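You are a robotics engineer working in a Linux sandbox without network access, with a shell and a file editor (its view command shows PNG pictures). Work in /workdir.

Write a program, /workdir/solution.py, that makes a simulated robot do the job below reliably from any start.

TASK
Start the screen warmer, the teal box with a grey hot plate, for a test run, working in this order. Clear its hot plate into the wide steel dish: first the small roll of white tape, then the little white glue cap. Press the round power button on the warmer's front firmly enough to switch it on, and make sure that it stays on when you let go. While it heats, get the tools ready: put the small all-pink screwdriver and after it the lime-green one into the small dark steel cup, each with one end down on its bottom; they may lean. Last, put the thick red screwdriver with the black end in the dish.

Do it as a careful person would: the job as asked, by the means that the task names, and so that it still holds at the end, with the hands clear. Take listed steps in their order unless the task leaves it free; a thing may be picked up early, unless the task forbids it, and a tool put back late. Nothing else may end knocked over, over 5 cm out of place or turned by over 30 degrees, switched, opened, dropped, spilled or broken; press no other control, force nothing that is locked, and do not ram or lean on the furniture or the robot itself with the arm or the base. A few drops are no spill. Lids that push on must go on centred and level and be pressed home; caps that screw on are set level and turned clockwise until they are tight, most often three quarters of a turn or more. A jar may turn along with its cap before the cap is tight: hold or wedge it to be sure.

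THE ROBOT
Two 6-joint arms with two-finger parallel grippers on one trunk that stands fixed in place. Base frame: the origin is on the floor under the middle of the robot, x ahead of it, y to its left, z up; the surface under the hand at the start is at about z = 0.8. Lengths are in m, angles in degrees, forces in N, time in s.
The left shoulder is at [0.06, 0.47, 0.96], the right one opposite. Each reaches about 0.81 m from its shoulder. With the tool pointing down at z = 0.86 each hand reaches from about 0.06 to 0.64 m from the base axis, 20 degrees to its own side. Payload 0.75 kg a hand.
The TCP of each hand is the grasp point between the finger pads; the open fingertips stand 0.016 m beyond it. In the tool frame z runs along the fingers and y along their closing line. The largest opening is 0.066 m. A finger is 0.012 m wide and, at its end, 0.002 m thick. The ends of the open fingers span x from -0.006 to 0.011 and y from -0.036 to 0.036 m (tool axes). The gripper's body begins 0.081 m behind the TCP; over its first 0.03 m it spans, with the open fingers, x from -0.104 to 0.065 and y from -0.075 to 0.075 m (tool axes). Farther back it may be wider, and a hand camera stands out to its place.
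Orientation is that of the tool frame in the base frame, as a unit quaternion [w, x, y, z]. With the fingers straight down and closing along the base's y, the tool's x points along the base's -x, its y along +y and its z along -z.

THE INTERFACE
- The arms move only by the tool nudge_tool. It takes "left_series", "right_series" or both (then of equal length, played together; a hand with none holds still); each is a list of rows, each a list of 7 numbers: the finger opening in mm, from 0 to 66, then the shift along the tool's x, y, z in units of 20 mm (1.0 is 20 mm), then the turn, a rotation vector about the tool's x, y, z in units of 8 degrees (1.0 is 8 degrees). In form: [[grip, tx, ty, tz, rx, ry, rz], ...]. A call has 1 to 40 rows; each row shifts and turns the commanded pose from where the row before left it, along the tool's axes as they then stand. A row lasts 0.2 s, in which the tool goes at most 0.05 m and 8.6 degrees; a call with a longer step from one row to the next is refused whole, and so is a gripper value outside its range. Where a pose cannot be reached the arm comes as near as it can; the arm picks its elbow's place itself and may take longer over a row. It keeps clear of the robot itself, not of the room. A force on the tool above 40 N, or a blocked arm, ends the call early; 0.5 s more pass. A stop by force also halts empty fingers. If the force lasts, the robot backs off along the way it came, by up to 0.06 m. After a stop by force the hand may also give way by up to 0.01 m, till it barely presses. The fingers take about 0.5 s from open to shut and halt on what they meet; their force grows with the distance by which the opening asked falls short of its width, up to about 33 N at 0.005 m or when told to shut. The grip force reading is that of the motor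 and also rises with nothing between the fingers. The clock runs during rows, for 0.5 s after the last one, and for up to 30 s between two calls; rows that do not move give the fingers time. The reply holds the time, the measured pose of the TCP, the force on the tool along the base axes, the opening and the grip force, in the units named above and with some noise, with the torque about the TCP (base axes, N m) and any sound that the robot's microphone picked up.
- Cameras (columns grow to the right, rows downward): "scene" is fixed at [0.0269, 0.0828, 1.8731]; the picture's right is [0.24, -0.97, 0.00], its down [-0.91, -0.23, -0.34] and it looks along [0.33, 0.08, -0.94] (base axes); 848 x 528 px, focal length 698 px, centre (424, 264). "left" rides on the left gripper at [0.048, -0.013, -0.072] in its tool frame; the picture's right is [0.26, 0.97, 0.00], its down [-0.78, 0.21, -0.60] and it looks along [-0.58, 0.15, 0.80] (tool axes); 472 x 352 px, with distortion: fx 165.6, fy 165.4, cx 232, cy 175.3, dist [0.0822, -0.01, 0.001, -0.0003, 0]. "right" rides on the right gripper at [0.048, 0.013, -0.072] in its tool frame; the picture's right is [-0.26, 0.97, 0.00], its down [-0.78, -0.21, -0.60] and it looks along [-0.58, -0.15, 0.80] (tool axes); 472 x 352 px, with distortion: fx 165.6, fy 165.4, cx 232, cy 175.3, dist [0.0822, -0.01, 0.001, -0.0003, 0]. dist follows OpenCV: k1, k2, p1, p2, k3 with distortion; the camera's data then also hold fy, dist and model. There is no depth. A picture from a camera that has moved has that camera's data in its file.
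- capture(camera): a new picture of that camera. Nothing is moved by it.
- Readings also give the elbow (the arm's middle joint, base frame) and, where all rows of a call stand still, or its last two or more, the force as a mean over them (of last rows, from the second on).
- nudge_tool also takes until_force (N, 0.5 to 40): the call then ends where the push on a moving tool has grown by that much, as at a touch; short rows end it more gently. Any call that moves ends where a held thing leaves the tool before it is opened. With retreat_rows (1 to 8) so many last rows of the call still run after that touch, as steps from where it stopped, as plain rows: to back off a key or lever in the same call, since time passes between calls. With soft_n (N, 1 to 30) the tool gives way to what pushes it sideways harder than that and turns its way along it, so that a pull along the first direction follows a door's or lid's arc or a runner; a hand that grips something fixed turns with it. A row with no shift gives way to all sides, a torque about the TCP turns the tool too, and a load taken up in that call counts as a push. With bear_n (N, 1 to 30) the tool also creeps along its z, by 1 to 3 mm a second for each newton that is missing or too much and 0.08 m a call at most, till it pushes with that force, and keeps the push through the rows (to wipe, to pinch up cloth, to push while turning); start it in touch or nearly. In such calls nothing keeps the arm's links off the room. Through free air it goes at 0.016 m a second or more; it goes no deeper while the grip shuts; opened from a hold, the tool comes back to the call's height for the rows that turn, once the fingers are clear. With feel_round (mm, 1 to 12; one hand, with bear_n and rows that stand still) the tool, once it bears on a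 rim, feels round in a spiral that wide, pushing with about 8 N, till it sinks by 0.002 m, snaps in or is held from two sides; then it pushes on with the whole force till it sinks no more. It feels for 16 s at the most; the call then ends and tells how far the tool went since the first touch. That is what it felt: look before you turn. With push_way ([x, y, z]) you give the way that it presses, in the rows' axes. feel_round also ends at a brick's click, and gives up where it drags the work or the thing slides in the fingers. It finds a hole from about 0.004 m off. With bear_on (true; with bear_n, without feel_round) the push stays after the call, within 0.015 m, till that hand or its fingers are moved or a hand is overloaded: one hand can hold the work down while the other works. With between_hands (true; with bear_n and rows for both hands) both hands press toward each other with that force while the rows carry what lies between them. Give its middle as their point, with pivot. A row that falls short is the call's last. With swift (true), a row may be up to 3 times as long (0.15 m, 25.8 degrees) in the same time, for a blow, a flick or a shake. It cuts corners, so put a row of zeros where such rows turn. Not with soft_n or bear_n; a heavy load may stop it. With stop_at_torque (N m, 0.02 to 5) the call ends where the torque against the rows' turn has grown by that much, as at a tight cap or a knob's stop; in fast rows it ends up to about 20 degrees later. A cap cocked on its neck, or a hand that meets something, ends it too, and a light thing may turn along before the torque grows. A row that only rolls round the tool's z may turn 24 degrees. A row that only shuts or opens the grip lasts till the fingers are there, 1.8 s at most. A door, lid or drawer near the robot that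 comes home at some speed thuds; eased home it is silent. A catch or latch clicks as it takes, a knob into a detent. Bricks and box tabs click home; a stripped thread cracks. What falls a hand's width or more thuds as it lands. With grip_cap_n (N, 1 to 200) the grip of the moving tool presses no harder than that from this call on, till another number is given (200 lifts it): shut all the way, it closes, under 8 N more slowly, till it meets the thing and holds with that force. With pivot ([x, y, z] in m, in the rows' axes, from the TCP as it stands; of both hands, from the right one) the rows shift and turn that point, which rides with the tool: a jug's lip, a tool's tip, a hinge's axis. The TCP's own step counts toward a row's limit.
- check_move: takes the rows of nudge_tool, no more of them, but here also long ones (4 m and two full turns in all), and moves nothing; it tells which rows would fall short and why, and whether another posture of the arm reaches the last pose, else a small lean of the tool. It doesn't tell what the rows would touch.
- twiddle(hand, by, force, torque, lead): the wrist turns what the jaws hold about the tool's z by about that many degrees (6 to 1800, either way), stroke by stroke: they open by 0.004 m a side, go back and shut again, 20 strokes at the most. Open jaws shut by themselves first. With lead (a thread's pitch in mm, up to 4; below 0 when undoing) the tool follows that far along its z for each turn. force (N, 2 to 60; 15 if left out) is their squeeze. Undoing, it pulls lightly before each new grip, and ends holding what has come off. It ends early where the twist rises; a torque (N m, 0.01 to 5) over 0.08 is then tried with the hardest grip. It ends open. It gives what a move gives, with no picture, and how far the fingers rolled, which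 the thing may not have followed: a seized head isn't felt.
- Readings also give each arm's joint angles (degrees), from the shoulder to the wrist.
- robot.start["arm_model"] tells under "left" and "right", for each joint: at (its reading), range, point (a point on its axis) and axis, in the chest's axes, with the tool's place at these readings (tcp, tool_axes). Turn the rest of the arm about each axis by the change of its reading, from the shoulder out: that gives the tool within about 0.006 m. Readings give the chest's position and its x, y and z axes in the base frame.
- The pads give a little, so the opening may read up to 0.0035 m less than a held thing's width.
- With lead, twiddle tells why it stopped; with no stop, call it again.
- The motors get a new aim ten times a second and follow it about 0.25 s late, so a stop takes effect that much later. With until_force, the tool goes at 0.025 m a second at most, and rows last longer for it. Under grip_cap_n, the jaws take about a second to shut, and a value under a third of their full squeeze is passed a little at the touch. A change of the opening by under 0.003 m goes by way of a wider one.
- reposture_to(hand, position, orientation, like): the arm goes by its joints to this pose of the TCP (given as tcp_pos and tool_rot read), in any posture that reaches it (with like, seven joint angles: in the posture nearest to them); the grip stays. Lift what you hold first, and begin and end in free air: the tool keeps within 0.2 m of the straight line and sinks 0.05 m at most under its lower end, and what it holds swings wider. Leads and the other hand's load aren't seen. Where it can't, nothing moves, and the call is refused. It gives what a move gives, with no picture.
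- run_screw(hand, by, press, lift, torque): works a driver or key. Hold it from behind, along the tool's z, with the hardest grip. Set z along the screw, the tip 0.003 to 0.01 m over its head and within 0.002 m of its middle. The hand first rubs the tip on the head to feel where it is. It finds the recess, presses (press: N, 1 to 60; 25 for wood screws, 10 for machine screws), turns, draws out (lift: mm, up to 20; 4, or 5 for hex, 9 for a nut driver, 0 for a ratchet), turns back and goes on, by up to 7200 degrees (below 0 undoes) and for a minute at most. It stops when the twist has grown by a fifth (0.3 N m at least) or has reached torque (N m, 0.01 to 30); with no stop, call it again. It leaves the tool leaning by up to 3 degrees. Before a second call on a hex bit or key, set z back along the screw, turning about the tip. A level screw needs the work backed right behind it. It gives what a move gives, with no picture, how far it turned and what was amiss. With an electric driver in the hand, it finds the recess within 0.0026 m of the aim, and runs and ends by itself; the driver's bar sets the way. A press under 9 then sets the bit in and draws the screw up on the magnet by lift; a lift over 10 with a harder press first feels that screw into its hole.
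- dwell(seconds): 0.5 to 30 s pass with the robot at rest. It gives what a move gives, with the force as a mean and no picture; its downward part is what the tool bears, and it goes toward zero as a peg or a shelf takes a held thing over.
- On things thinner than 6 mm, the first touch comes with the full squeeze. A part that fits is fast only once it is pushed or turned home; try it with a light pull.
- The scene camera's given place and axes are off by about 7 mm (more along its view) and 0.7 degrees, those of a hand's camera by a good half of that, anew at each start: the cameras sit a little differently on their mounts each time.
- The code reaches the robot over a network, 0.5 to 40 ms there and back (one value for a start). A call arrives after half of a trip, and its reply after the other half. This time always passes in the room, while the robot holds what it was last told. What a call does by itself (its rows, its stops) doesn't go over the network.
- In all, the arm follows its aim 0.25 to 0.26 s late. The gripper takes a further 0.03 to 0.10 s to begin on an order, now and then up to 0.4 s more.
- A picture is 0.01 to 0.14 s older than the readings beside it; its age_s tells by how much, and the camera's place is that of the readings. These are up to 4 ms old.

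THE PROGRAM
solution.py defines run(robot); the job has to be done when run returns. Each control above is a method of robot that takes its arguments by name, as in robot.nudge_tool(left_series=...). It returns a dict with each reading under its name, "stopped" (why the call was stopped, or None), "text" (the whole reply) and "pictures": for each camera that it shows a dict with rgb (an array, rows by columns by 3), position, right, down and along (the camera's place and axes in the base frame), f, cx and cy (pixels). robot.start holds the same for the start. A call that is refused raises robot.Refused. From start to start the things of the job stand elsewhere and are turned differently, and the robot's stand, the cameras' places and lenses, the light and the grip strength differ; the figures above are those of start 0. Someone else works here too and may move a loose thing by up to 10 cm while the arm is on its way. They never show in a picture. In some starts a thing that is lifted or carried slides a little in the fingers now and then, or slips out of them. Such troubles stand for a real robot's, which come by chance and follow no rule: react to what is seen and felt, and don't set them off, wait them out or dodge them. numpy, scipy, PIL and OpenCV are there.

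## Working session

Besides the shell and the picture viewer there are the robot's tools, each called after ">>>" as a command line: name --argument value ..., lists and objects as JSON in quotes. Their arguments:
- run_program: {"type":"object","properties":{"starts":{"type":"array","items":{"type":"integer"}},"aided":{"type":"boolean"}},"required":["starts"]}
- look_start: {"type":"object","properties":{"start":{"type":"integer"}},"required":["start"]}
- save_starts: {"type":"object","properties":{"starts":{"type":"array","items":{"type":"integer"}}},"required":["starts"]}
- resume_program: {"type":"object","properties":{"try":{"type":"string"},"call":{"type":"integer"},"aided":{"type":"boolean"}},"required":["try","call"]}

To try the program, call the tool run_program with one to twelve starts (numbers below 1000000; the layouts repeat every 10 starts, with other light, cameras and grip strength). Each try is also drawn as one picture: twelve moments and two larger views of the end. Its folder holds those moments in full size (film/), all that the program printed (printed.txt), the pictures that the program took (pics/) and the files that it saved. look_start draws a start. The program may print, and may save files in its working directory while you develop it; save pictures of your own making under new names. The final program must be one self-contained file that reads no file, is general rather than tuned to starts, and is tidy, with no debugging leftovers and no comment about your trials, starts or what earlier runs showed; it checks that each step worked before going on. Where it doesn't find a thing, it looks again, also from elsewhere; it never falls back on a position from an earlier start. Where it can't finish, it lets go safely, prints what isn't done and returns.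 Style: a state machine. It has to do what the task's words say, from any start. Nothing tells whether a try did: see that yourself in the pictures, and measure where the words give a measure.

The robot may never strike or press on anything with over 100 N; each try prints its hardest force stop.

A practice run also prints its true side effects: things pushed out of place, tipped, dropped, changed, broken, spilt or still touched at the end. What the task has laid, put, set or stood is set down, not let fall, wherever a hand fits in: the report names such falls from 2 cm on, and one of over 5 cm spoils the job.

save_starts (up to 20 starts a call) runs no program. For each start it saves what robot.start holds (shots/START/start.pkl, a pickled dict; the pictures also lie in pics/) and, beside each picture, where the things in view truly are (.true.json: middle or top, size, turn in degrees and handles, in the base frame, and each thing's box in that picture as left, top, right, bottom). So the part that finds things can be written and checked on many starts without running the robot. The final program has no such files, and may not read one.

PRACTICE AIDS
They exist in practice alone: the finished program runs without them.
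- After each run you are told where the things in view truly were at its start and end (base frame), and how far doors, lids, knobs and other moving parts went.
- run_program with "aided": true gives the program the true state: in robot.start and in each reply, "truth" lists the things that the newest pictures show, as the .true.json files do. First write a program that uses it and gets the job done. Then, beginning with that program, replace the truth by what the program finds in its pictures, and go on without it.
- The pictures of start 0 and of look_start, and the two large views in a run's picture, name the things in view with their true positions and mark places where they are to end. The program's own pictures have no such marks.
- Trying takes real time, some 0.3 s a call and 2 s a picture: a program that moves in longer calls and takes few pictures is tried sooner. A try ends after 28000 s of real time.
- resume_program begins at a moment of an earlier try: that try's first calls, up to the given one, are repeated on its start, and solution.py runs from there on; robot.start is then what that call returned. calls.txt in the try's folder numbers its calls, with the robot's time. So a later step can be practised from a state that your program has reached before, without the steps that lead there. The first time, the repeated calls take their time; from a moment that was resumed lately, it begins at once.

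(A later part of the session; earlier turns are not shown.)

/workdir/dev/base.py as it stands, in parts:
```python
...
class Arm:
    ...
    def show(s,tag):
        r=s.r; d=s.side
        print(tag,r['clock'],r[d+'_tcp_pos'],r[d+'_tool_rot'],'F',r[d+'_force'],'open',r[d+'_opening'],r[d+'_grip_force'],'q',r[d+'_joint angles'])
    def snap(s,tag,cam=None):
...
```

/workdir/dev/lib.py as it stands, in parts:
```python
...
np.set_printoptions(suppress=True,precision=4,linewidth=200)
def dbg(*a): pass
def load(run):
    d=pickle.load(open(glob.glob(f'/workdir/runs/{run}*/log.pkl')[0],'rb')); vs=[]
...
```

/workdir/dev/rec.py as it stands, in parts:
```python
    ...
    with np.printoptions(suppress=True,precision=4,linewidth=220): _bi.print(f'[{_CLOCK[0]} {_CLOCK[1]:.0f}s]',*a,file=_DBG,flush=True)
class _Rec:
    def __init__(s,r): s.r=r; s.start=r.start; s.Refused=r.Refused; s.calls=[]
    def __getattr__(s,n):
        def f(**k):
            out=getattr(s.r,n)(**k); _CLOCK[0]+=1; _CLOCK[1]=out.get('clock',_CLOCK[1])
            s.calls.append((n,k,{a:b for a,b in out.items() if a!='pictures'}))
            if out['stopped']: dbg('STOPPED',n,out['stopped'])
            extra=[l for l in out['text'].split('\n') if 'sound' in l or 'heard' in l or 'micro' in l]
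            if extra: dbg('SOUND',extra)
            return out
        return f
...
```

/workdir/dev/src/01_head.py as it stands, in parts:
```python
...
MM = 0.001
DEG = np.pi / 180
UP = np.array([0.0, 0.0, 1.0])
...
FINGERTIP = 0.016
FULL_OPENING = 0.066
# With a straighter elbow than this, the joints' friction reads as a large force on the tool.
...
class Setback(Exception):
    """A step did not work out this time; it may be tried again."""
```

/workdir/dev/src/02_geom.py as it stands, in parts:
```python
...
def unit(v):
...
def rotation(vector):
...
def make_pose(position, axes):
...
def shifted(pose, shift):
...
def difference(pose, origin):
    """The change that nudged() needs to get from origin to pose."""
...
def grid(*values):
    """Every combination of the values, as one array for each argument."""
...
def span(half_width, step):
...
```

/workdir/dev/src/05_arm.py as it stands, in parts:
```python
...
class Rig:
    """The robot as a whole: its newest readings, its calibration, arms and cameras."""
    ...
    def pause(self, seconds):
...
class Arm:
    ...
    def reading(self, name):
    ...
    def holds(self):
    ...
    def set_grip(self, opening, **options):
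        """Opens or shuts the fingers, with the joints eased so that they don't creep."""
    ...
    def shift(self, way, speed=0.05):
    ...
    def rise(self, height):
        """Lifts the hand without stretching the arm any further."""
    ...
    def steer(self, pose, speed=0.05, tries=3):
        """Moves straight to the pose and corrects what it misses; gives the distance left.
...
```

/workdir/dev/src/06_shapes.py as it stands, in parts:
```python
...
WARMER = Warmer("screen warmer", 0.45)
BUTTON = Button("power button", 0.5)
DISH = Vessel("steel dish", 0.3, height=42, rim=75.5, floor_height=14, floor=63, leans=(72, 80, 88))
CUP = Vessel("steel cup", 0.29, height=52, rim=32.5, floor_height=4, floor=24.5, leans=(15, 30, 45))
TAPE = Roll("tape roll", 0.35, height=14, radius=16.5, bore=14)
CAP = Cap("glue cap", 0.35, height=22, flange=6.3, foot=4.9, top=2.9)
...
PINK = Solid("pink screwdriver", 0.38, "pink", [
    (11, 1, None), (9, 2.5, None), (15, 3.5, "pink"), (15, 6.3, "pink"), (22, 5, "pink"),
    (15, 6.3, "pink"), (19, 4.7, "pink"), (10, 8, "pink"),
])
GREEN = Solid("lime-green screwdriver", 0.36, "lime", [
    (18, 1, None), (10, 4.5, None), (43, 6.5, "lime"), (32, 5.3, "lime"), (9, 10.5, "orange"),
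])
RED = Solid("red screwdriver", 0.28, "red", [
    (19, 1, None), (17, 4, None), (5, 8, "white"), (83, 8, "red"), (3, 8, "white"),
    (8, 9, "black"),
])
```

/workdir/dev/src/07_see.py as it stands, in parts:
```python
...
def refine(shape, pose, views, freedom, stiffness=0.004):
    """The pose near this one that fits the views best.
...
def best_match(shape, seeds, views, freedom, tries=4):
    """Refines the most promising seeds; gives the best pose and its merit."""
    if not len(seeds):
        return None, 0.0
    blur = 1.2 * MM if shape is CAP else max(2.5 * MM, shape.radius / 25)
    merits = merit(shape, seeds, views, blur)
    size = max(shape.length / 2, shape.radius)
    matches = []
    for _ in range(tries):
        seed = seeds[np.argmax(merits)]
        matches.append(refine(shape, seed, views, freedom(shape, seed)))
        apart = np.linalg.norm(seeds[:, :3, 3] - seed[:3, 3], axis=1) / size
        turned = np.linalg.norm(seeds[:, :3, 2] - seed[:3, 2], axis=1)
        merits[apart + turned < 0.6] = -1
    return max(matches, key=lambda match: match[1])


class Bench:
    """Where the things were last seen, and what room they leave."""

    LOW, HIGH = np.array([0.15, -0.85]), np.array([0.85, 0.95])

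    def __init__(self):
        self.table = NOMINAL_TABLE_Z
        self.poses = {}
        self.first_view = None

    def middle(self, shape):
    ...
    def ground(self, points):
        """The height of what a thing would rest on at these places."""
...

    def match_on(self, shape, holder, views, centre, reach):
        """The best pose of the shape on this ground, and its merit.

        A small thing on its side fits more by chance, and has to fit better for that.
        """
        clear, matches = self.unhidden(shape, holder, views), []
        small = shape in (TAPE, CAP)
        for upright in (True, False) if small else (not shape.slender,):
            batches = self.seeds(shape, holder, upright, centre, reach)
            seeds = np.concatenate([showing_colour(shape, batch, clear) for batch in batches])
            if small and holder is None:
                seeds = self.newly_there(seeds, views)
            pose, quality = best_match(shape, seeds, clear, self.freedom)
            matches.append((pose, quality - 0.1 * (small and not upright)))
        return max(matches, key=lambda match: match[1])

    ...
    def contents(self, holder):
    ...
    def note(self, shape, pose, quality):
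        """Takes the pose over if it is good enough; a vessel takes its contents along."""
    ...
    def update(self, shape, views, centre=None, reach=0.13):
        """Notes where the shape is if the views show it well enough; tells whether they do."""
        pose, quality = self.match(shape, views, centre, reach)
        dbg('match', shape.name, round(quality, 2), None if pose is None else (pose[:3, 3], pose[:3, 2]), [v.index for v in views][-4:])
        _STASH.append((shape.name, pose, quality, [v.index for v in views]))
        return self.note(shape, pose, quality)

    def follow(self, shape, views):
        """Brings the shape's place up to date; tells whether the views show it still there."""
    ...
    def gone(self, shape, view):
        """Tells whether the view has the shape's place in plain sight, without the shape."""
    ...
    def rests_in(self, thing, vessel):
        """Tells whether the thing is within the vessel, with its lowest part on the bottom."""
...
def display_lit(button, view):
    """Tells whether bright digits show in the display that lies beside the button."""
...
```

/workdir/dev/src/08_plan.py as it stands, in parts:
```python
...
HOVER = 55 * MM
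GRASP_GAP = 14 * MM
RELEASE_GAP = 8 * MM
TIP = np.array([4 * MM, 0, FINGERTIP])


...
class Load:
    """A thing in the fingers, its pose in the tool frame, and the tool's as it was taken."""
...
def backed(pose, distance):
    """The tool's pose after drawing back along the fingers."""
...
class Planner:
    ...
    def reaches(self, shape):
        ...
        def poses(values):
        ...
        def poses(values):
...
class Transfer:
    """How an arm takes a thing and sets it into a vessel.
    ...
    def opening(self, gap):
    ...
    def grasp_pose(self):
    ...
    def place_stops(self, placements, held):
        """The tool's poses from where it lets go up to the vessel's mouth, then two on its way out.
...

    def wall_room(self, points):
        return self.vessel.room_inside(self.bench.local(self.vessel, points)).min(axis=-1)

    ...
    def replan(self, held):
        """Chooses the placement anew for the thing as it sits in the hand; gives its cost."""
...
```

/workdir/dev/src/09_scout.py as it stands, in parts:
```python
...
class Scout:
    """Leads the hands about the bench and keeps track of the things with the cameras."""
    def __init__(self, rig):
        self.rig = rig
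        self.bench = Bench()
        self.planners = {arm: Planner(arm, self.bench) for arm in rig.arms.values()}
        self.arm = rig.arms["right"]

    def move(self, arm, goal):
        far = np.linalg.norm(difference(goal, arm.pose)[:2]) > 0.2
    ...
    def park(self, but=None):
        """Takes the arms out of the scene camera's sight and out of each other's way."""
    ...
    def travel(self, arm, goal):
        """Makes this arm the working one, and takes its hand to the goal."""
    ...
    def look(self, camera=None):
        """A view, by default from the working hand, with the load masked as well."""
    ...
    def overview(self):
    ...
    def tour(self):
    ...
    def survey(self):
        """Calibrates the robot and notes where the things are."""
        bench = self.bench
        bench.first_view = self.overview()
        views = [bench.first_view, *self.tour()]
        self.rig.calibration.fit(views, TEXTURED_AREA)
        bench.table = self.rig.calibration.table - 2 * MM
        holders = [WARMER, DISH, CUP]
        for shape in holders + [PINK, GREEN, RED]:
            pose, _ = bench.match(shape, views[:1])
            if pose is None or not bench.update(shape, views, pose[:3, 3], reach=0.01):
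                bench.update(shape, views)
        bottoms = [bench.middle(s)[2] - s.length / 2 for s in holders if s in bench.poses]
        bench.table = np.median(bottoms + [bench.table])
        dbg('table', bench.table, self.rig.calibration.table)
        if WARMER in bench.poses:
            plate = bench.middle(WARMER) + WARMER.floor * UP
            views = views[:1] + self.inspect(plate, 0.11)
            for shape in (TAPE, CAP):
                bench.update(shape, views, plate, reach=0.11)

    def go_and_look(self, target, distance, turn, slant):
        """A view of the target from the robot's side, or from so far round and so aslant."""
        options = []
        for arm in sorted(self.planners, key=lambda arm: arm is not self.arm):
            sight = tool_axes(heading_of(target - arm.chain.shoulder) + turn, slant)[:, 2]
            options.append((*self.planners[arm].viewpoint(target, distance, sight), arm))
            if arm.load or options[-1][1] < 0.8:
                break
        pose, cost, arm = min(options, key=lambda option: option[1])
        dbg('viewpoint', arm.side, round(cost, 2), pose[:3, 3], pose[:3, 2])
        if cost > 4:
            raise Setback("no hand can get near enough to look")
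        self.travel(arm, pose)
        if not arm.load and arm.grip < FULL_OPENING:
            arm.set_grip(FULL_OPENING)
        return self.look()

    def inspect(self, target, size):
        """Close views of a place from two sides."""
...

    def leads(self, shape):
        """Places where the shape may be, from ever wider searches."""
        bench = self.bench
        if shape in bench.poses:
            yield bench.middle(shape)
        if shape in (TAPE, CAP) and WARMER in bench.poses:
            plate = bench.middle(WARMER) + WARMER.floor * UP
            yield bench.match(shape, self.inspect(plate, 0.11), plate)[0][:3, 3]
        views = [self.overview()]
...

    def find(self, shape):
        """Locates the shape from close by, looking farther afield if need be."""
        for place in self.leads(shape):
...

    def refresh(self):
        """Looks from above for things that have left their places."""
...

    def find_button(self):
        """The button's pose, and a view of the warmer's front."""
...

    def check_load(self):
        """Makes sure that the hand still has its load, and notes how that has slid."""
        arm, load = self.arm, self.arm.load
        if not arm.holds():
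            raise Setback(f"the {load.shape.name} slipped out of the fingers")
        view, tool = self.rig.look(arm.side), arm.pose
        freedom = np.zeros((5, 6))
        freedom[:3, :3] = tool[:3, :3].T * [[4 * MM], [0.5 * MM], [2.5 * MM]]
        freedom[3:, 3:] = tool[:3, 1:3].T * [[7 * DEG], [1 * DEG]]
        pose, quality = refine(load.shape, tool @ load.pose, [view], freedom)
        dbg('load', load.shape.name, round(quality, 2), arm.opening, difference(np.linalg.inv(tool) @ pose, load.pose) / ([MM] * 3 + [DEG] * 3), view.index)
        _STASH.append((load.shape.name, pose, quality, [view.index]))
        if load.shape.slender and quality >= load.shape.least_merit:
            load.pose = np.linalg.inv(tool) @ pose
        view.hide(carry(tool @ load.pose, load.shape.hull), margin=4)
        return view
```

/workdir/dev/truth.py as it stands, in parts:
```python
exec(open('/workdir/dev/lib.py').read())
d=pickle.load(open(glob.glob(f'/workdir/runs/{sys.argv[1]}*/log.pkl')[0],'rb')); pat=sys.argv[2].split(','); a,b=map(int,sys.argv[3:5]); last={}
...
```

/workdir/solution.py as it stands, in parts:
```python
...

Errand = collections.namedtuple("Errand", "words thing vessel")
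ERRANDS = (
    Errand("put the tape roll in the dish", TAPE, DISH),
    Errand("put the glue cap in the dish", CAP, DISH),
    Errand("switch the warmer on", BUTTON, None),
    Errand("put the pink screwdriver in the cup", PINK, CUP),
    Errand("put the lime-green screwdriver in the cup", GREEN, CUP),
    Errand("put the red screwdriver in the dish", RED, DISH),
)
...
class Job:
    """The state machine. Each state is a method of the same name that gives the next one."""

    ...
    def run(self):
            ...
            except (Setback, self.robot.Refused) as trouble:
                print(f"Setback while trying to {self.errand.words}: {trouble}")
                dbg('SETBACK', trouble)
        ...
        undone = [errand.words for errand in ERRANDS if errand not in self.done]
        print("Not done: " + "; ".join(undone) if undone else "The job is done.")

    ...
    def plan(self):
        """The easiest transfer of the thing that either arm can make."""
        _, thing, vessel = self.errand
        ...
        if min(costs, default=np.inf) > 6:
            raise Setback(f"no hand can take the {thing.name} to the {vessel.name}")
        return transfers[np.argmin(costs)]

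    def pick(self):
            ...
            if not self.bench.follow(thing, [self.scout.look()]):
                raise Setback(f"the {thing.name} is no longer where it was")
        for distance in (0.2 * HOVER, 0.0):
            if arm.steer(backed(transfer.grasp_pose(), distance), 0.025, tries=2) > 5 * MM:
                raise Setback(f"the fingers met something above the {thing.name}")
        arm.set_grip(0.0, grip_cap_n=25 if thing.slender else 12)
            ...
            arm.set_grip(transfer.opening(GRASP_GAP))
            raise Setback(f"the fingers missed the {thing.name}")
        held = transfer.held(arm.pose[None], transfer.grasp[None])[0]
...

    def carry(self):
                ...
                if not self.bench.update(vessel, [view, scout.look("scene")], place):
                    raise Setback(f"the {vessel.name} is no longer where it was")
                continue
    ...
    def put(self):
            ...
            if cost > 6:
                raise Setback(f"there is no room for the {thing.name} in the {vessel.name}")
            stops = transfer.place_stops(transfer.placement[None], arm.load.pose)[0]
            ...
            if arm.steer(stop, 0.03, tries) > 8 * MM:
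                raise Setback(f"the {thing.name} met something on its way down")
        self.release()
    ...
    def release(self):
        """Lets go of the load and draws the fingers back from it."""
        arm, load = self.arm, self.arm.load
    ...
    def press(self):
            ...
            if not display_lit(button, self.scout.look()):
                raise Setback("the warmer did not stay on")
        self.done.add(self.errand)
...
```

```bash
cd /workdir; python3 - <<'EOF'
p='/workdir/dev/src/09_scout.py'; s=open(p).read()
s=s.replace('''        if WARMER in bench.poses:
            plate = bench.middle(WARMER) + WARMER.floor * UP
            views = views[:1] + self.inspect(plate, 0.11)
            for shape in (TAPE, CAP):
                bench.update(shape, views, plate, reach=0.11)
''','''        if WARMER in bench.poses:
            views = self.scan_plate()
            for shape in (TAPE, CAP):
                bench.note(shape, *bench.match_on(shape, WARMER, views))
''')
a=s.index('    def leads(self'); b=s.index('    def refresh(self')
s=s[:a]+'''    def scan_plate(self):
        """Close views of the hot plate's four quarters; its glare differs in each."""
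        quarters = WARMER.PLATE * [(0.5, -0.5, 1), (0.5, 0.5, 1), (-0.5, 0.5, 1), (-0.5, -0.5, 1)]
        places, turns = carry(self.bench.poses[WARMER], quarters), (-50, -20, 20, 50)
        return [self.go_and_look(p, 0.16, t * DEG, 30 * DEG) for p, t in zip(places, turns)]

    def leads(self, shape):
        """Poses at which the shape may be, from ever wider searches."""
        bench = self.bench
        yield bench.poses.get(shape)
        if shape in (TAPE, CAP) and WARMER in bench.poses:
            yield bench.match_on(shape, WARMER, self.scan_plate())[0]
        views = [self.overview()]
        yield bench.match(shape, views)[0]
        yield bench.match(shape, views + self.tour())[0]

    def find(self, shape):
        """Locates the shape from close by, looking farther afield if need be."""
        size = max(shape.radius, shape.length / 2)
        for pose in self.leads(shape):
            views = []
            while pose is not None and len(views) < 4:
                place = pose[:3, 3]
                views += self.inspect(place, size)
                pose, quality = self.bench.match(shape, [*views, self.look("scene")], place)
                if pose is not None and np.linalg.norm(pose[:3, 3] - place) < 0.025:
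                    break
            if views and self.bench.note(shape, pose, quality):
                return
        raise Setback(f"the {shape.name} is not to be seen")

    def confirm(self, vessel):
        """Makes sure from close by where a vessel stands, and how its contents lie."""
        bench, moved = self.bench, False
        for _ in range(3):
            place = bench.middle(vessel)
            view = self.go_and_look(place, 0.13 + vessel.radius, 0.0, 30 * DEG)
            views = [view, self.look("scene")]
            if bench.follow(vessel, [view]):
                for thing in bench.contents(vessel) if moved else ():
                    bench.update(thing, views, bench.middle(vessel), vessel.radius)
                return
            moved = bench.update(vessel, views, place)
            if not moved:
                break
        self.doubted.add(vessel)
        raise Setback(f"the {vessel.name} is no longer where it was")

'''+s[b:]
s=s.replace('''        self.arm = rig.arms["right"]
''','''        self.arm = rig.arms["right"]
        self.doubted = set()
''')
s=s.replace('''            if views and self.bench.note(shape, pose, quality):
                return
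''','''            if views and self.bench.note(shape, pose, quality):
                self.doubted.discard(shape)
                return
''')
a=s.index('    def check_load(self')
s=s[:a]+'''    def check_load(self):
        """Makes sure that the hand still has its load; gives how far that has slid in it."""
        arm, load = self.arm, self.arm.load
        if not arm.holds():
            raise Setback(f"the {load.shape.name} slipped out of the fingers")
        tool, before = arm.pose, carry(load.pose, load.shape.hull)
        pose, quality = match_load(load.shape, tool, load.pose, self.rig.look(arm.side))
        dbg('load', load.shape.name, round(quality, 2), arm.opening, difference(np.linalg.inv(tool) @ pose, load.pose) / ([MM] * 3 + [DEG] * 3), len(_VIEWS) - 1)
        _STASH.append((load.shape.name, pose, quality, [len(_VIEWS) - 1]))
        if quality >= 0.85 * load.shape.least_merit:
            load.pose = np.linalg.inv(tool) @ pose
        return np.linalg.norm(carry(load.pose, load.shape.hull) - before, axis=1).max()


'''
open(p,'w').write(s)

p='/workdir/dev/src/07_see.py'; s=open(p).read()
s=s.replace('''class Bench:
''','''def match_load(shape, tool, held, view):
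    """The pose of a held thing, which may have slid and swivelled between the pads."""
    freedom = np.zeros((5, 6))
    freedom[:3, :3] = tool[:3, :3].T * [[4 * MM], [0.5 * MM], [3 * MM]]
    freedom[3:, 3:] = tool[:3, 1:3].T * [[6 * DEG], [1 * DEG]]
    expected = refine(shape, tool @ held, [view], freedom)
    slide, swivel = grid(span(0.3 * shape.length, 4 * MM), span(80 * DEG, 8 * DEG))
    swivel = rotation(swivel[:, None] * (0, 1, 0))
    seeds = tool @ make_pose(TIP - swivel @ TIP, swivel) @ held
    seeds = shifted(seeds, slide[:, None] * seeds[:, :3, 2])
    pose, quality = best_match(shape, seeds, [view], lambda *_: freedom, tries=2)
    return max(expected, (pose, quality - 0.08), key=lambda match: match[1])


class Bench:
''')
s=s.replace("def match_on(self, shape, holder, views, centre, reach):","def match_on(self, shape, holder, views, centre=None, reach=0.0):")
s=s.replace('''        return max(matches, key=lambda match: match[1])

    def match(self''','''        pose, quality = max(matches, key=lambda match: match[1])
        if shape in (TAPE, CAP) or holder or quality > shape.least_merit: dbg('  on', holder and holder.name, shape.name, round(quality, 2), None if pose is None else (pose[:3, 3], pose[:3, 2]), [v.index for v in views][-5:]); _STASH.append((shape.name, pose, quality, [v.index for v in views]))
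        return max(matches, key=lambda match: match[1])

    def match(self''')
s=s.replace('''        pose, quality = self.match(shape, views, centre, reach)
        dbg('match', shape.name, round(quality, 2), None if pose is None else (pose[:3, 3], pose[:3, 2]), [v.index for v in views][-4:])
        _STASH.append((shape.name, pose, quality, [v.index for v in views]))
        return self.note(shape, pose, quality)
''','''        return self.note(shape, *self.match(shape, views, centre, reach))
''')
s=s.replace("        pose, quality = max(matches, key=lambda match: match[1])\n        if shape in (TAPE, CAP) or holder or quality > shape.least_merit: dbg('  on', holder and holder.name, shape.name, round(quality, 2), None if pose is None else (pose[:3, 3], pose[:3, 2]), [v.index for v in views][-5:]); _STASH.append((shape.name, pose, quality, [v.index for v in views]))\n","        dbg_match(shape, holder, matches, views)\n")
open(p,'w').write(s)

p='/workdir/dev/src/08_plan.py'; s=open(p).read()
s=s.replace("TIP = np.array([4 * MM, 0, FINGERTIP])\n","")
open(p,'w').write(s)
p='/workdir/dev/src/01_head.py'; s=open(p).read()
s=s.replace("FULL_OPENING = 0.066","TIP = np.array([4 * MM, 0, FINGERTIP])\nFULL_OPENING = 0.066")
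open(p,'w').write(s)

s=open('/workdir/dev/rec.py').read()
s=s.replace("class _Rec:","""def dbg_match(shape,holder,matches,views):
    pose,q=max(matches,key=lambda m:m[1]); _STASH.append((shape.name,pose,q,[v.index for v in views]))
    dbg('match',shape.name,'on',holder and holder.name,round(q,2),None if pose is None else (pose[:3,3],pose[:3,2].round(2)),[v.index for v in views][-4:])
class _Rec:""")
open('/workdir/dev/rec.py','w').write(s)
s=open('/workdir/dev/lib.py').read()
s=s.replace("def dbg(*a): pass","def dbg(*a): pass\ndbg_match=dbg; _STASH=[]; _VIEWS=[]")
open('/workdir/dev/lib.py','w').write(s)
EOF
cat > dev/src/10_job.py <<'EOF'
# ----------------------------------------------------------------------------- the job

Errand = collections.namedtuple("Errand", "words thing vessel")
ERRANDS = (
    Errand("put the tape roll in the dish", TAPE, DISH),
    Errand("put the glue cap in the dish", CAP, DISH),
    Errand("switch the warmer on", BUTTON, None),
    Errand("put the pink screwdriver in the cup", PINK, CUP),
    Errand("put the lime-green screwdriver in the cup", GREEN, CUP),
    Errand("put the red screwdriver in the dish", RED, DISH),
)
SWITCHING = ERRANDS[2]
MOST_SETBACKS = 7


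class State(enum.Enum):
    SURVEY = enum.auto()
    NEXT = enum.auto()
    FIND = enum.auto()
    PICK = enum.auto()
    CARRY = enum.auto()
    PUT = enum.auto()
    CHECK = enum.auto()
    PRESS = enum.auto()
    REVIEW = enum.auto()
    RECOVER = enum.auto()
    PUT_BACK = enum.auto()
    FINISH = enum.auto()
    DONE = enum.auto()


class Job:
    """The state machine. Each state is a method of the same name that gives the next one."""

    def __init__(self, robot):
        self.rig = Rig(robot)
        self.scout = Scout(self.rig)
        self.bench = self.scout.bench
        self.surveyed = False
        self.done = set()
        self.errand = ERRANDS[0]
        self.setbacks = collections.Counter()
        self.transfer = None

    @property
    def arm(self):
        return self.scout.arm

    def undone(self):
        return [errand for errand in ERRANDS if errand not in self.done]

    def run(self):
        state = State.SURVEY
        while state is not State.DONE and self.setbacks[self.errand] < MOST_SETBACKS + 5:
            dbg('=====', state.name, self.errand.thing.name)
            try:
                state = getattr(self, state.name.lower())()
            except (Setback, self.rig.robot.Refused) as trouble:
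                print(f"Setback while trying to {self.errand.words}: {trouble}")
                dbg('SETBACK', trouble)
                self.setbacks[self.errand] += 1
                state = State.RECOVER
        undone = "; ".join(errand.words for errand in self.undone())
        print(f"Not done: {undone}." if undone else "The job is done.")

    def survey(self):
        self.scout.survey()
        self.surveyed = True
        return State.NEXT

    def next(self):
        """Takes up the first errand that is not done."""
        self.errand = (self.undone() or [self.errand])[0]
        if self.setbacks[self.errand] >= MOST_SETBACKS:
            return State.FINISH
        if not self.surveyed:
            return State.SURVEY
        if not self.undone():
            return State.REVIEW
        self.scout.refresh()
        return State.PRESS if self.errand is SWITCHING else State.FIND

    def find(self):
        """Locates the thing, its vessel, and what may be in the hand's way."""
        _, thing, vessel = self.errand
        self.scout.require(WARMER, DISH, vessel, *{CAP} - {thing})
        self.scout.find(thing)
        return State.CHECK if self.bench.rests_in(thing, vessel) else State.PICK

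    def plan(self):
        """The easiest transfer of the thing that either arm can make."""
        _, thing, vessel = self.errand
        transfers = [
            Transfer(planner, thing, vessel, flip)
            for planner in self.scout.planners.values() if planner.reaches(thing)
            for flip in (0, 1)
        ]
        costs = [transfer.plan() for transfer in transfers]
        dbg('plans', np.round(costs, 2))
        if min(costs, default=np.inf) > MOST_COST:
            raise Setback(f"no hand can take the {thing.name} to the {vessel.name}")
        return transfers[np.argmin(costs)]

    def pick(self):
        """Closes in on the thing under the hand camera's eye, grips it and lifts it."""
        thing = self.errand.thing
        transfer = self.transfer = self.plan()
        dbg('grasp', transfer.grasp / (MM, DEG, DEG), 'place', transfer.placement / (MM, MM, DEG, DEG, DEG))
        arm = transfer.planner.arm
        self.scout.travel(arm, backed(transfer.grasp_pose(), HOVER))
        arm.set_grip(transfer.opening(GRASP_GAP))
        for distance in (HOVER, 0.4 * HOVER):
            arm.steer(backed(transfer.grasp_pose(), distance), tries=1)
            if not self.bench.follow(thing, [self.scout.look()]):
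                raise Setback(f"the {thing.name} is no longer where it was")
        for distance in (0.2 * HOVER, 0.0):
            if arm.steer(backed(transfer.grasp_pose(), distance), 0.025, tries=2) > 5 * MM:
                raise Setback(f"the fingers met something above the {thing.name}")
        arm.set_grip(0.0, grip_cap_n=25 if thing.slender else 15)
        dbg('gripped', arm.opening, transfer.opening(0), arm.reading('grip_force'))
        if not 0.55 * transfer.opening(0) < arm.opening < transfer.opening(4 * MM):
            raise Setback(f"the fingers missed the {thing.name}")
        held = transfer.held(arm.pose[None], transfer.grasp[None])[0]
        held[1, 3] = 0
        arm.load = Load(thing, held, arm.pose)
        del self.bench.poses[thing]
        arm.rise(0.035)
        return State.CARRY

    def carry(self):
        self.scout.check_load()
        self.scout.confirm(self.errand.vessel)
        return State.PUT

    def put(self):
        """Lowers the load onto the vessel's bottom and lets go of it there."""
        arm, transfer, (_, thing, vessel) = self.arm, self.transfer, self.errand
        for _ in range(3):
            cost = transfer.replan(arm.load.pose)
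            dbg('replan', round(cost, 2), transfer.placement / (MM, MM, DEG, DEG, DEG))
            if cost > MOST_COST:
                raise Setback(f"there is no room for the {thing.name} in the {vessel.name}")
            self.scout.travel(arm, transfer.stops(arm.load.pose)[3])
            if self.scout.check_load() < 8 * MM:
                break
        if self.bench.gone(vessel, self.scout.look()):
            raise Setback(f"the {vessel.name} is no longer where it was")
        bottom, low, high, mouth, _, away = transfer.stops(arm.load.pose)
        for stop in (mouth, high, low):
            if arm.steer(stop, 0.03) > 7 * MM:
                raise Setback(f"the {thing.name} met something on its way down")
        arm.steer(bottom, 0.02, tries=1)
        self.release(away[:3, 3] - bottom[:3, 3])
        return State.CHECK

    def release(self, way_out):
        """Lets go of the load and draws the fingers back from it."""
        arm, load = self.arm, self.arm.load
        self.bench.poses[load.shape] = arm.pose @ load.pose
        _STASH.append((load.shape.name, arm.pose @ load.pose, -1, []))
        arm.load = None
        arm.set_grip(self.transfer.opening(RELEASE_GAP))
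        arm.shift(way_out, 0.03)

    def verify(self, vessel, expected):
        """Looks into the vessel; of these errands, those whose things rest in it are done."""
        bench = self.bench
        views = self.scout.find(vessel)
        for errand in expected:
            seen = bench.update(errand.thing, views, bench.middle(vessel), vessel.radius)
            dbg('CHECK', errand.thing.name, seen, bench.rests_in(errand.thing, vessel))
            if seen and bench.rests_in(errand.thing, vessel):
                self.done.add(errand)
            else:
                self.done.discard(errand)

    def check(self):
        """Makes sure that the thing is in its vessel, and that the earlier ones still are."""
        vessel = self.errand.vessel
        expected = [e for e in ERRANDS if e.vessel is vessel and e in {self.errand, *self.done}]
        self.verify(vessel, expected)
        for errand in expected:
            if errand not in self.done:
                raise Setback(f"the {errand.thing.name} is not seen resting in the {vessel.name}")
        return State.NEXT

    def push(self, button):
        """Presses the button in short steps until it clicks, and then right home."""
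        arm, inward = self.arm, -button[:3, 2]
        touch, cost = self.scout.planners[arm].press(button)
        if cost > MOST_COST:
            raise Setback("no finger can get at the power button")
        self.scout.travel(arm, shifted(touch, -0.03 * inward))
        arm.set_grip(0.0, grip_cap_n=10)
        for distance in (0.016, 0.006):
            arm.steer(shifted(touch, -distance * inward), 0.03)
        for _ in range(8):
            error = difference(touch, arm.pose)[:3]
            arm.shift((error - inward * (error @ inward)) / 2 + 1.5 * MM * inward)
            dbg('push', difference(arm.pose, touch)[:3] / MM, arm.reading('force'))
            if "click" in str(self.rig.readings.get("heard")):
                break
        arm.shift(2 * MM * inward)
        dbg('push home', difference(arm.pose, touch)[:3] / MM, arm.reading('force'))
        arm.shift(-0.035 * inward)

    def press(self):
        """Switches the warmer on, unless its display shows that it is on already."""
        self.scout.require(WARMER)
        button, view = self.scout.find_button()
        if not display_lit(button, view):
            self.done.discard(SWITCHING)
            viewpoint = self.arm.pose
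            self.push(button)
            self.scout.travel(self.arm, viewpoint)
            self.arm.set_grip(FULL_OPENING)
            self.rig.pause(2)
            if not display_lit(button, self.scout.look()):
                raise Setback("the warmer did not stay on")
        self.done.add(SWITCHING)
        return State.NEXT

    def review(self):
        """Makes sure that what was done before the last errand still holds."""
        self.verify(CUP, [errand for errand in ERRANDS if errand.vessel is CUP])
        self.press()
        if self.undone():
            raise Setback("an earlier step no longer holds")
        return State.FINISH

    def recover(self):
        """Takes stock of what the hand holds, and gets it clear."""
        arm = self.arm
        self.rig.pause(1)
        if arm.load and not arm.holds():
            self.bench.poses[arm.load.shape] = pose = arm.pose @ arm.load.pose
            pose[2, 3] = self.bench.ground(pose[None, :3, 3])[0] + arm.load.shape.radius
            arm.load = None
        if not arm.load:
            arm.set_grip(max(arm.grip, arm.opening + RELEASE_GAP * (arm.grip == 0)))
            arm.shift(0.015 * unit(UP - arm.pose[:3, 2]))
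            arm.rise(0.04)
            return State.NEXT
        arm.load.setbacks += 1
        arm.rise(0.04)
        retry = arm.load.setbacks == 1 and self.setbacks[self.errand] < MOST_SETBACKS
        return State.CARRY if retry and not self.scout.doubted else State.PUT_BACK

    def put_back(self):
        """Sets the load down where it was taken from."""
        arm = self.arm
        self.scout.travel(arm, shifted(arm.load.taken_at, 0.04 * UP))
        arm.steer(shifted(arm.load.taken_at, 2 * MM * UP), 0.03, tries=1)
        self.release(0.04 * unit(UP - arm.pose[:3, 2]))
        return State.NEXT

    def finish(self):
        self.scout.park()
        return State.DONE


def run(robot):
    Job(robot).run()
EOF
python3 - <<'EOF'
p='/workdir/dev/src/08_plan.py'; s=open(p).read()
s=s.replace("RELEASE_GAP = 8 * MM\n","RELEASE_GAP = 8 * MM\nMOST_COST = 6.0\n")
s=s.replace('''    def wall_room(self''','''    def stops(self, held):
        return self.place_stops(self.placement[None], held)[0]

    def wall_room(self''')
open(p,'w').write(s)
p='/workdir/dev/src/09_scout.py'; s=open(p).read()
s=s.replace('''                self.doubted.discard(shape)
                return
        raise Setback(f"the {shape.name} is not to be seen")
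''','''                self.doubted.discard(shape)
                return views
        raise Setback(f"the {shape.name} is not to be seen")

    def require(self, *shapes):
        """Finds those of the shapes whose places are unknown or in doubt."""
        for shape in shapes:
            if shape not in self.bench.poses or shape in self.doubted:
                self.find(shape)
''')
s=s.replace('"""Locates the shape from close by, looking farther afield if need be."""','"""Locates the shape, looking farther afield if need be; gives the close views of it."""')
s=s.replace("        if cost > 4:\n","        if cost > MOST_COST:\n")
open(p,'w').write(s)
EOF
dev/build.sh dev
```

```text
2194 solution.py
```

>>> run_program --starts '[0,1,2]' --aided true

```text
start 0: the program ran to its end; ended at 1088 s after 451 calls; force stops 0; side effects: none; picture: runs/009_start0/film.png
truly, at the start (base frame, m): tape roll middle [0.425, 0.58, 0.891], turned -90.0 degrees; steel parts dish middle [0.595, -0.019, 0.821], turned -90.0 degrees; glue cap middle [0.355, 0.58, 0.895], turned -90.0 degrees; screen warmer key middle [0.313, 0.57, 0.837], slid to -0.0 (shut 0.0, open 0.002); pink screwdriver middle [0.498, -0.232, 0.806], turned 83.0 degrees; steel rinse cup middle [0.31, 0.096, 0.826], turned -158.0 degrees; green screwdriver middle [0.383, 0.239, 0.807], turned -144.0 degrees; red screwdriver middle [0.499, 0.164, 0.808], turned -104.0 degrees; screen film middle [0.344, -0.078, 0.811], turned -172.0 degrees; opened phone middle [0.344, -0.075, 0.807], turned 8.0 degrees; green swivel cap middle [0.335, 0.204, 0.81], turned to 0.0 degrees (shut 0.0, open 360.0); red swivel cap middle [0.43, 0.18, 0.809], turned to -0.0 degrees (shut 0.0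, open 360.0); speaker mesh middle [0.323, -0.188, 0.803], turned -142.0 degrees; phone back cover middle [0.48, -0.077, 0.808], turned 94.0 degrees; silicone repair mat middle [0.378, -0.163, 0.802], turned -90.0 degrees; screen warmer middle [0.39, 0.65, 0.842], turned -90.0 degrees
truly, at the end (base frame, m): tape roll middle [0.599, -0.008, 0.821], turned -29.0 degrees; steel parts dish middle [0.595, -0.019, 0.821], turned -90.0 degrees; glue cap middle [0.579, 0.016, 0.825], turned 50.0 degrees; screen warmer key middle [0.313, 0.57, 0.837], slid to -0.0 (shut 0.0, open 0.002); pink screwdriver middle [0.32, 0.088, 0.843], turned 111.0 degrees; steel rinse cup middle [0.306, 0.092, 0.826], turned -157.0 degrees; green screwdriver middle [0.315, 0.101, 0.845], turned 10.0 degrees; red screwdriver middle [0.608, -0.04, 0.835], turned -118.0 degrees; screen warmer middle [0.39, 0.65, 0.842], turned -90.0 degrees; alcohol bottle middle [0.36, -0.494, 0.893], turned -152.0 degrees; main board middle [0.35, -0.83, 0.801], turned -78.0 degrees; screen warmer cord middle [0.366, 0.913, 0.81]; red lead middle [0.476, -0.598, 0.805]; pliers middle [0.35, -0.958, 0.808], turned -10.0 degrees; black wrapper middle [0.437, -0.499, 0.8], its own corners [[0.399, -0.48, 0.8], [0.409, -0.534, 0.8], [0.476, -0.518, 0.8], [0.465, -0.465, 0.801]], 100% lying open
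truly, parts that move: screen warmer key slides from 0 (shut) to 2 (open) mm: -0 at the start, -0 to 1.5 on the way, -0 at the end; green swivel cap turns from 0 (shut) to 360 (open) degrees: 0 at the start, 0 to 9.2 on the way, 3.2 at the end; red swivel cap turns from 0 (shut) to 360 (open) degrees: -0 at the start, -5.5 to -0 on the way, -5.5 at the end; gold swivel cap turns from 0 (shut) to 360 (open) degrees: 0.1 at the start, 0.1 to 0.1 on the way, 0.1 at the end; broad tweezer leg turns from 0 (shut) to 4 (open) degrees: -0 at the start, -0 to -0 on the way, -0 at the end; fine tweezer leg turns from 0 (shut) to 6 (open) degrees: -0 at the start, -0 to -0 on the way, -0 at the end; pink swivel cap turns from 0 (shut) to 360 (open) degrees: -0 at the start, -1.1 to 0.1 on the way, 0.1 at the end; battery starter key slides from 0 (shut) to 2 (open) mm: -0 at the start, -0 to -0 on the way, -0 at the end
Setback while trying to switch the warmer on: the warmer did not stay on
Setback while trying to put the lime-green screwdriver in the cup: the steel cup is not to be seen
The job is done.

start 1: the program ran to its end; ended at 789 s after 341 calls; force stops 0; side effects: none; picture: runs/009_start1/film.png
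truly, at the start (base frame, m): tape roll middle [0.425, 0.58, 0.891], turned -90.0 degrees; steel parts dish middle [0.595, -0.019, 0.821], turned -90.0 degrees; glue cap middle [0.355, 0.58, 0.895], turned -90.0 degrees; screen warmer key middle [0.313, 0.57, 0.837], slid to -0.0 (shut 0.0, open 0.002); pink screwdriver middle [0.498, -0.232, 0.806], turned 83.0 degrees; steel rinse cup middle [0.426, 0.064, 0.826], turned 59.0 degrees; green screwdriver middle [0.383, 0.239, 0.807], turned -144.0 degrees; red screwdriver middle [0.499, 0.164, 0.808], turned -104.0 degrees; bottle cap middle [0.36, -0.494, 0.98], turned -152.0 degrees; alcohol bottle middle [0.36, -0.494, 0.893], turned -152.0 degrees; microfibre cloth middle [0.438, -0.424, 0.805], its own corners [[0.376, -0.418, 0.803], [0.391, -0.463, 0.804], [0.496, -0.44, 0.806], [0.473, -0.374, 0.803]], 44% lying open; black wrapper middle [0.437, -0.499, 0.8], its own corners [[0.399, -0.48, 0.8], [0.409, -0.534, 0.8], [0.476, -0.518, 0.8], [0.465, -0.465, 0.801]], 100% lying open; camera module middle [0.475, -0.449, 0.806], turned -115.0 degrees; broad tweezer leg middle [0.362, -0.365, 0.81], turned to -0.0 degrees (shut 0.0, open 4.0); old battery middle [0.49, -0.432, 0.802], turned -124.0 degrees; broad tweezers middle [0.36, -0.367, 0.806], turned -125.0 degrees
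truly, at the end (base frame, m): tape roll middle [0.598, -0.004, 0.821], turned -54.0 degrees; steel parts dish middle [0.593, -0.018, 0.821], turned -92.0 degrees; glue cap middle [0.578, 0.013, 0.825], turned 58.0 degrees; screen warmer key middle [0.313, 0.57, 0.837], slid to -0.0 (shut 0.0, open 0.002); pink screwdriver middle [0.43, 0.075, 0.842], turned 72.0 degrees; steel rinse cup middle [0.426, 0.064, 0.826], turned 59.0 degrees; green screwdriver middle [0.416, 0.051, 0.846], turned -91.0 degrees; red screwdriver middle [0.604, -0.035, 0.834], turned -101.0 degrees; screen warmer middle [0.39, 0.65, 0.842], turned -90.0 degrees; alcohol bottle middle [0.36, -0.494, 0.893], turned -152.0 degrees; main board middle [0.35, -0.83, 0.801], turned -78.0 degrees; screen warmer cord middle [0.366, 0.913, 0.81]; red lead middle [0.476, -0.598, 0.805]; black wrapper middle [0.437, -0.499, 0.8], its own corners [[0.399, -0.48, 0.8], [0.409, -0.534, 0.8], [0.476, -0.518, 0.8], [0.465, -0.465, 0.801]], 100% lying open; pliers middle [0.35, -0.958, 0.808], turned -10.0 degrees
truly, parts that move: screen warmer key slides from 0 (shut) to 2 (open) mm: -0 at the start, -0 to 1.5 on the way, -0 at the end; broad tweezer leg turns from 0 (shut) to 4 (open) degrees: -0 at the start, -0 to -0 on the way, -0 at the end; green swivel cap turns from 0 (shut) to 360 (open) degrees: 0 at the start, 0 to 3.2 on the way, 3.2 at the end; red swivel cap turns from 0 (shut) to 360 (open) degrees: -0 at the start, -1.2 to 17.2 on the way, 17.2 at the end; gold swivel cap turns from 0 (shut) to 360 (open) degrees: 0.1 at the start, 0.1 to 0.1 on the way, 0.1 at the end; fine tweezer leg turns from 0 (shut) to 6 (open) degrees: -0 at the start, -0 to -0 on the way, -0 at the end; pink swivel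 cap turns from 0 (shut) to 360 (open) degrees: -0 at the start, -0.2 to -0 on the way, -0.2 at the end; battery starter key slides from 0 (shut) to 2 (open) mm: -0 at the start, -0 to -0 on the way, -0 at the end
Setback while trying to put the lime-green screwdriver in the cup: the pink screwdriver is not seen resting in the steel cup
Setback while trying to put the red screwdriver in the dish: there is no room for the red screwdriver in the steel dish
Setback while trying to put the red screwdriver in the dish: there is no room for the red screwdriver in the steel dish
The job is done.

start 2: the program ran to its end; ended at 719 s after 302 calls; force stops 0; side effects: red screwdriver was let fall 2 cm into its place; picture: runs/009_start2/film.png
truly, at the start (base frame, m): tape roll middle [0.425, 0.58, 0.891], turned -90.0 degrees; steel parts dish middle [0.595, -0.019, 0.821], turned -90.0 degrees; glue cap middle [0.355, 0.58, 0.895], turned -90.0 degrees; screen warmer key middle [0.313, 0.57, 0.837], slid to -0.0 (shut 0.0, open 0.002); pink screwdriver middle [0.498, -0.232, 0.806], turned 83.0 degrees; steel rinse cup middle [0.414, 0.087, 0.826], turned -110.0 degrees; green screwdriver middle [0.383, 0.239, 0.807], turned -144.0 degrees; red screwdriver middle [0.499, 0.164, 0.808], turned -104.0 degrees; screen film middle [0.344, -0.078, 0.811], turned -172.0 degrees; opened phone middle [0.344, -0.075, 0.807], turned 8.0 degrees; green swivel cap middle [0.335, 0.204, 0.81], turned to 0.0 degrees (shut 0.0, open 360.0); speaker mesh middle [0.323, -0.188, 0.803], turned -142.0 degrees; silicone repair mat middle [0.378, -0.163, 0.802], turned -90.0 degrees; phone back cover middle [0.48, -0.077, 0.808], turned 94.0 degrees; red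 swivel cap middle [0.43, 0.18, 0.809], turned to -0.0 degrees (shut 0.0, open 360.0); sim card middle [0.471, -0.163, 0.803], turned -101.0 degrees
truly, at the end (base frame, m): tape roll middle [0.597, -0.005, 0.821], turned -76.0 degrees; steel parts dish middle [0.595, -0.018, 0.821], turned -90.0 degrees; glue cap middle [0.575, 0.014, 0.825], turned 54.0 degrees; screen warmer key middle [0.313, 0.57, 0.837], slid to -0.0 (shut 0.0, open 0.002); pink screwdriver middle [0.424, 0.092, 0.842], turned 88.0 degrees; steel rinse cup middle [0.414, 0.086, 0.826], turned -109.0 degrees; green screwdriver middle [0.41, 0.102, 0.846], turned 84.0 degrees; red screwdriver middle [0.62, -0.032, 0.835], turned -85.0 degrees; screen warmer middle [0.39, 0.65, 0.842], turned -90.0 degrees; main board middle [0.35, -0.83, 0.801], turned -78.0 degrees; screen warmer cord middle [0.366, 0.913, 0.81]; red lead middle [0.476, -0.598, 0.805]; pliers middle [0.35, -0.958, 0.808], turned -10.0 degrees
truly, parts that move: screen warmer key slides from 0 (shut) to 2 (open) mm: -0 at the start, -0 to 1.5 on the way, -0 at the end; green swivel cap turns from 0 (shut) to 360 (open) degrees: 0 at the start, -0.3 to 0 on the way, -0.3 at the end; red swivel cap turns from 0 (shut) to 360 (open) degrees: -0 at the start, -0 to 3.2 on the way, 3.1 at the end; gold swivel cap turns from 0 (shut) to 360 (open) degrees: 0.1 at the start, 0.1 to 0.1 on the way, 0.1 at the end; broad tweezer leg turns from 0 (shut) to 4 (open) degrees: -0 at the start, -0 to -0 on the way, -0 at the end; fine tweezer leg turns from 0 (shut) to 6 (open) degrees: -0 at the start, -0 to -0 on the way, -0 at the end; pink swivel cap turns from 0 (shut) to 360 (open) degrees: -0 at the start, -0.8 to -0 on the way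, -0.8 at the end; battery starter key slides from 0 (shut) to 2 (open) mm: -0 at the start, -0 to -0 on the way, -0 at the end
Setback while trying to put the tape roll in the dish: the right arm stopped in row 35 (right hand): the arm was blocked; the commanded pose is now the measured one
The job is done.
```

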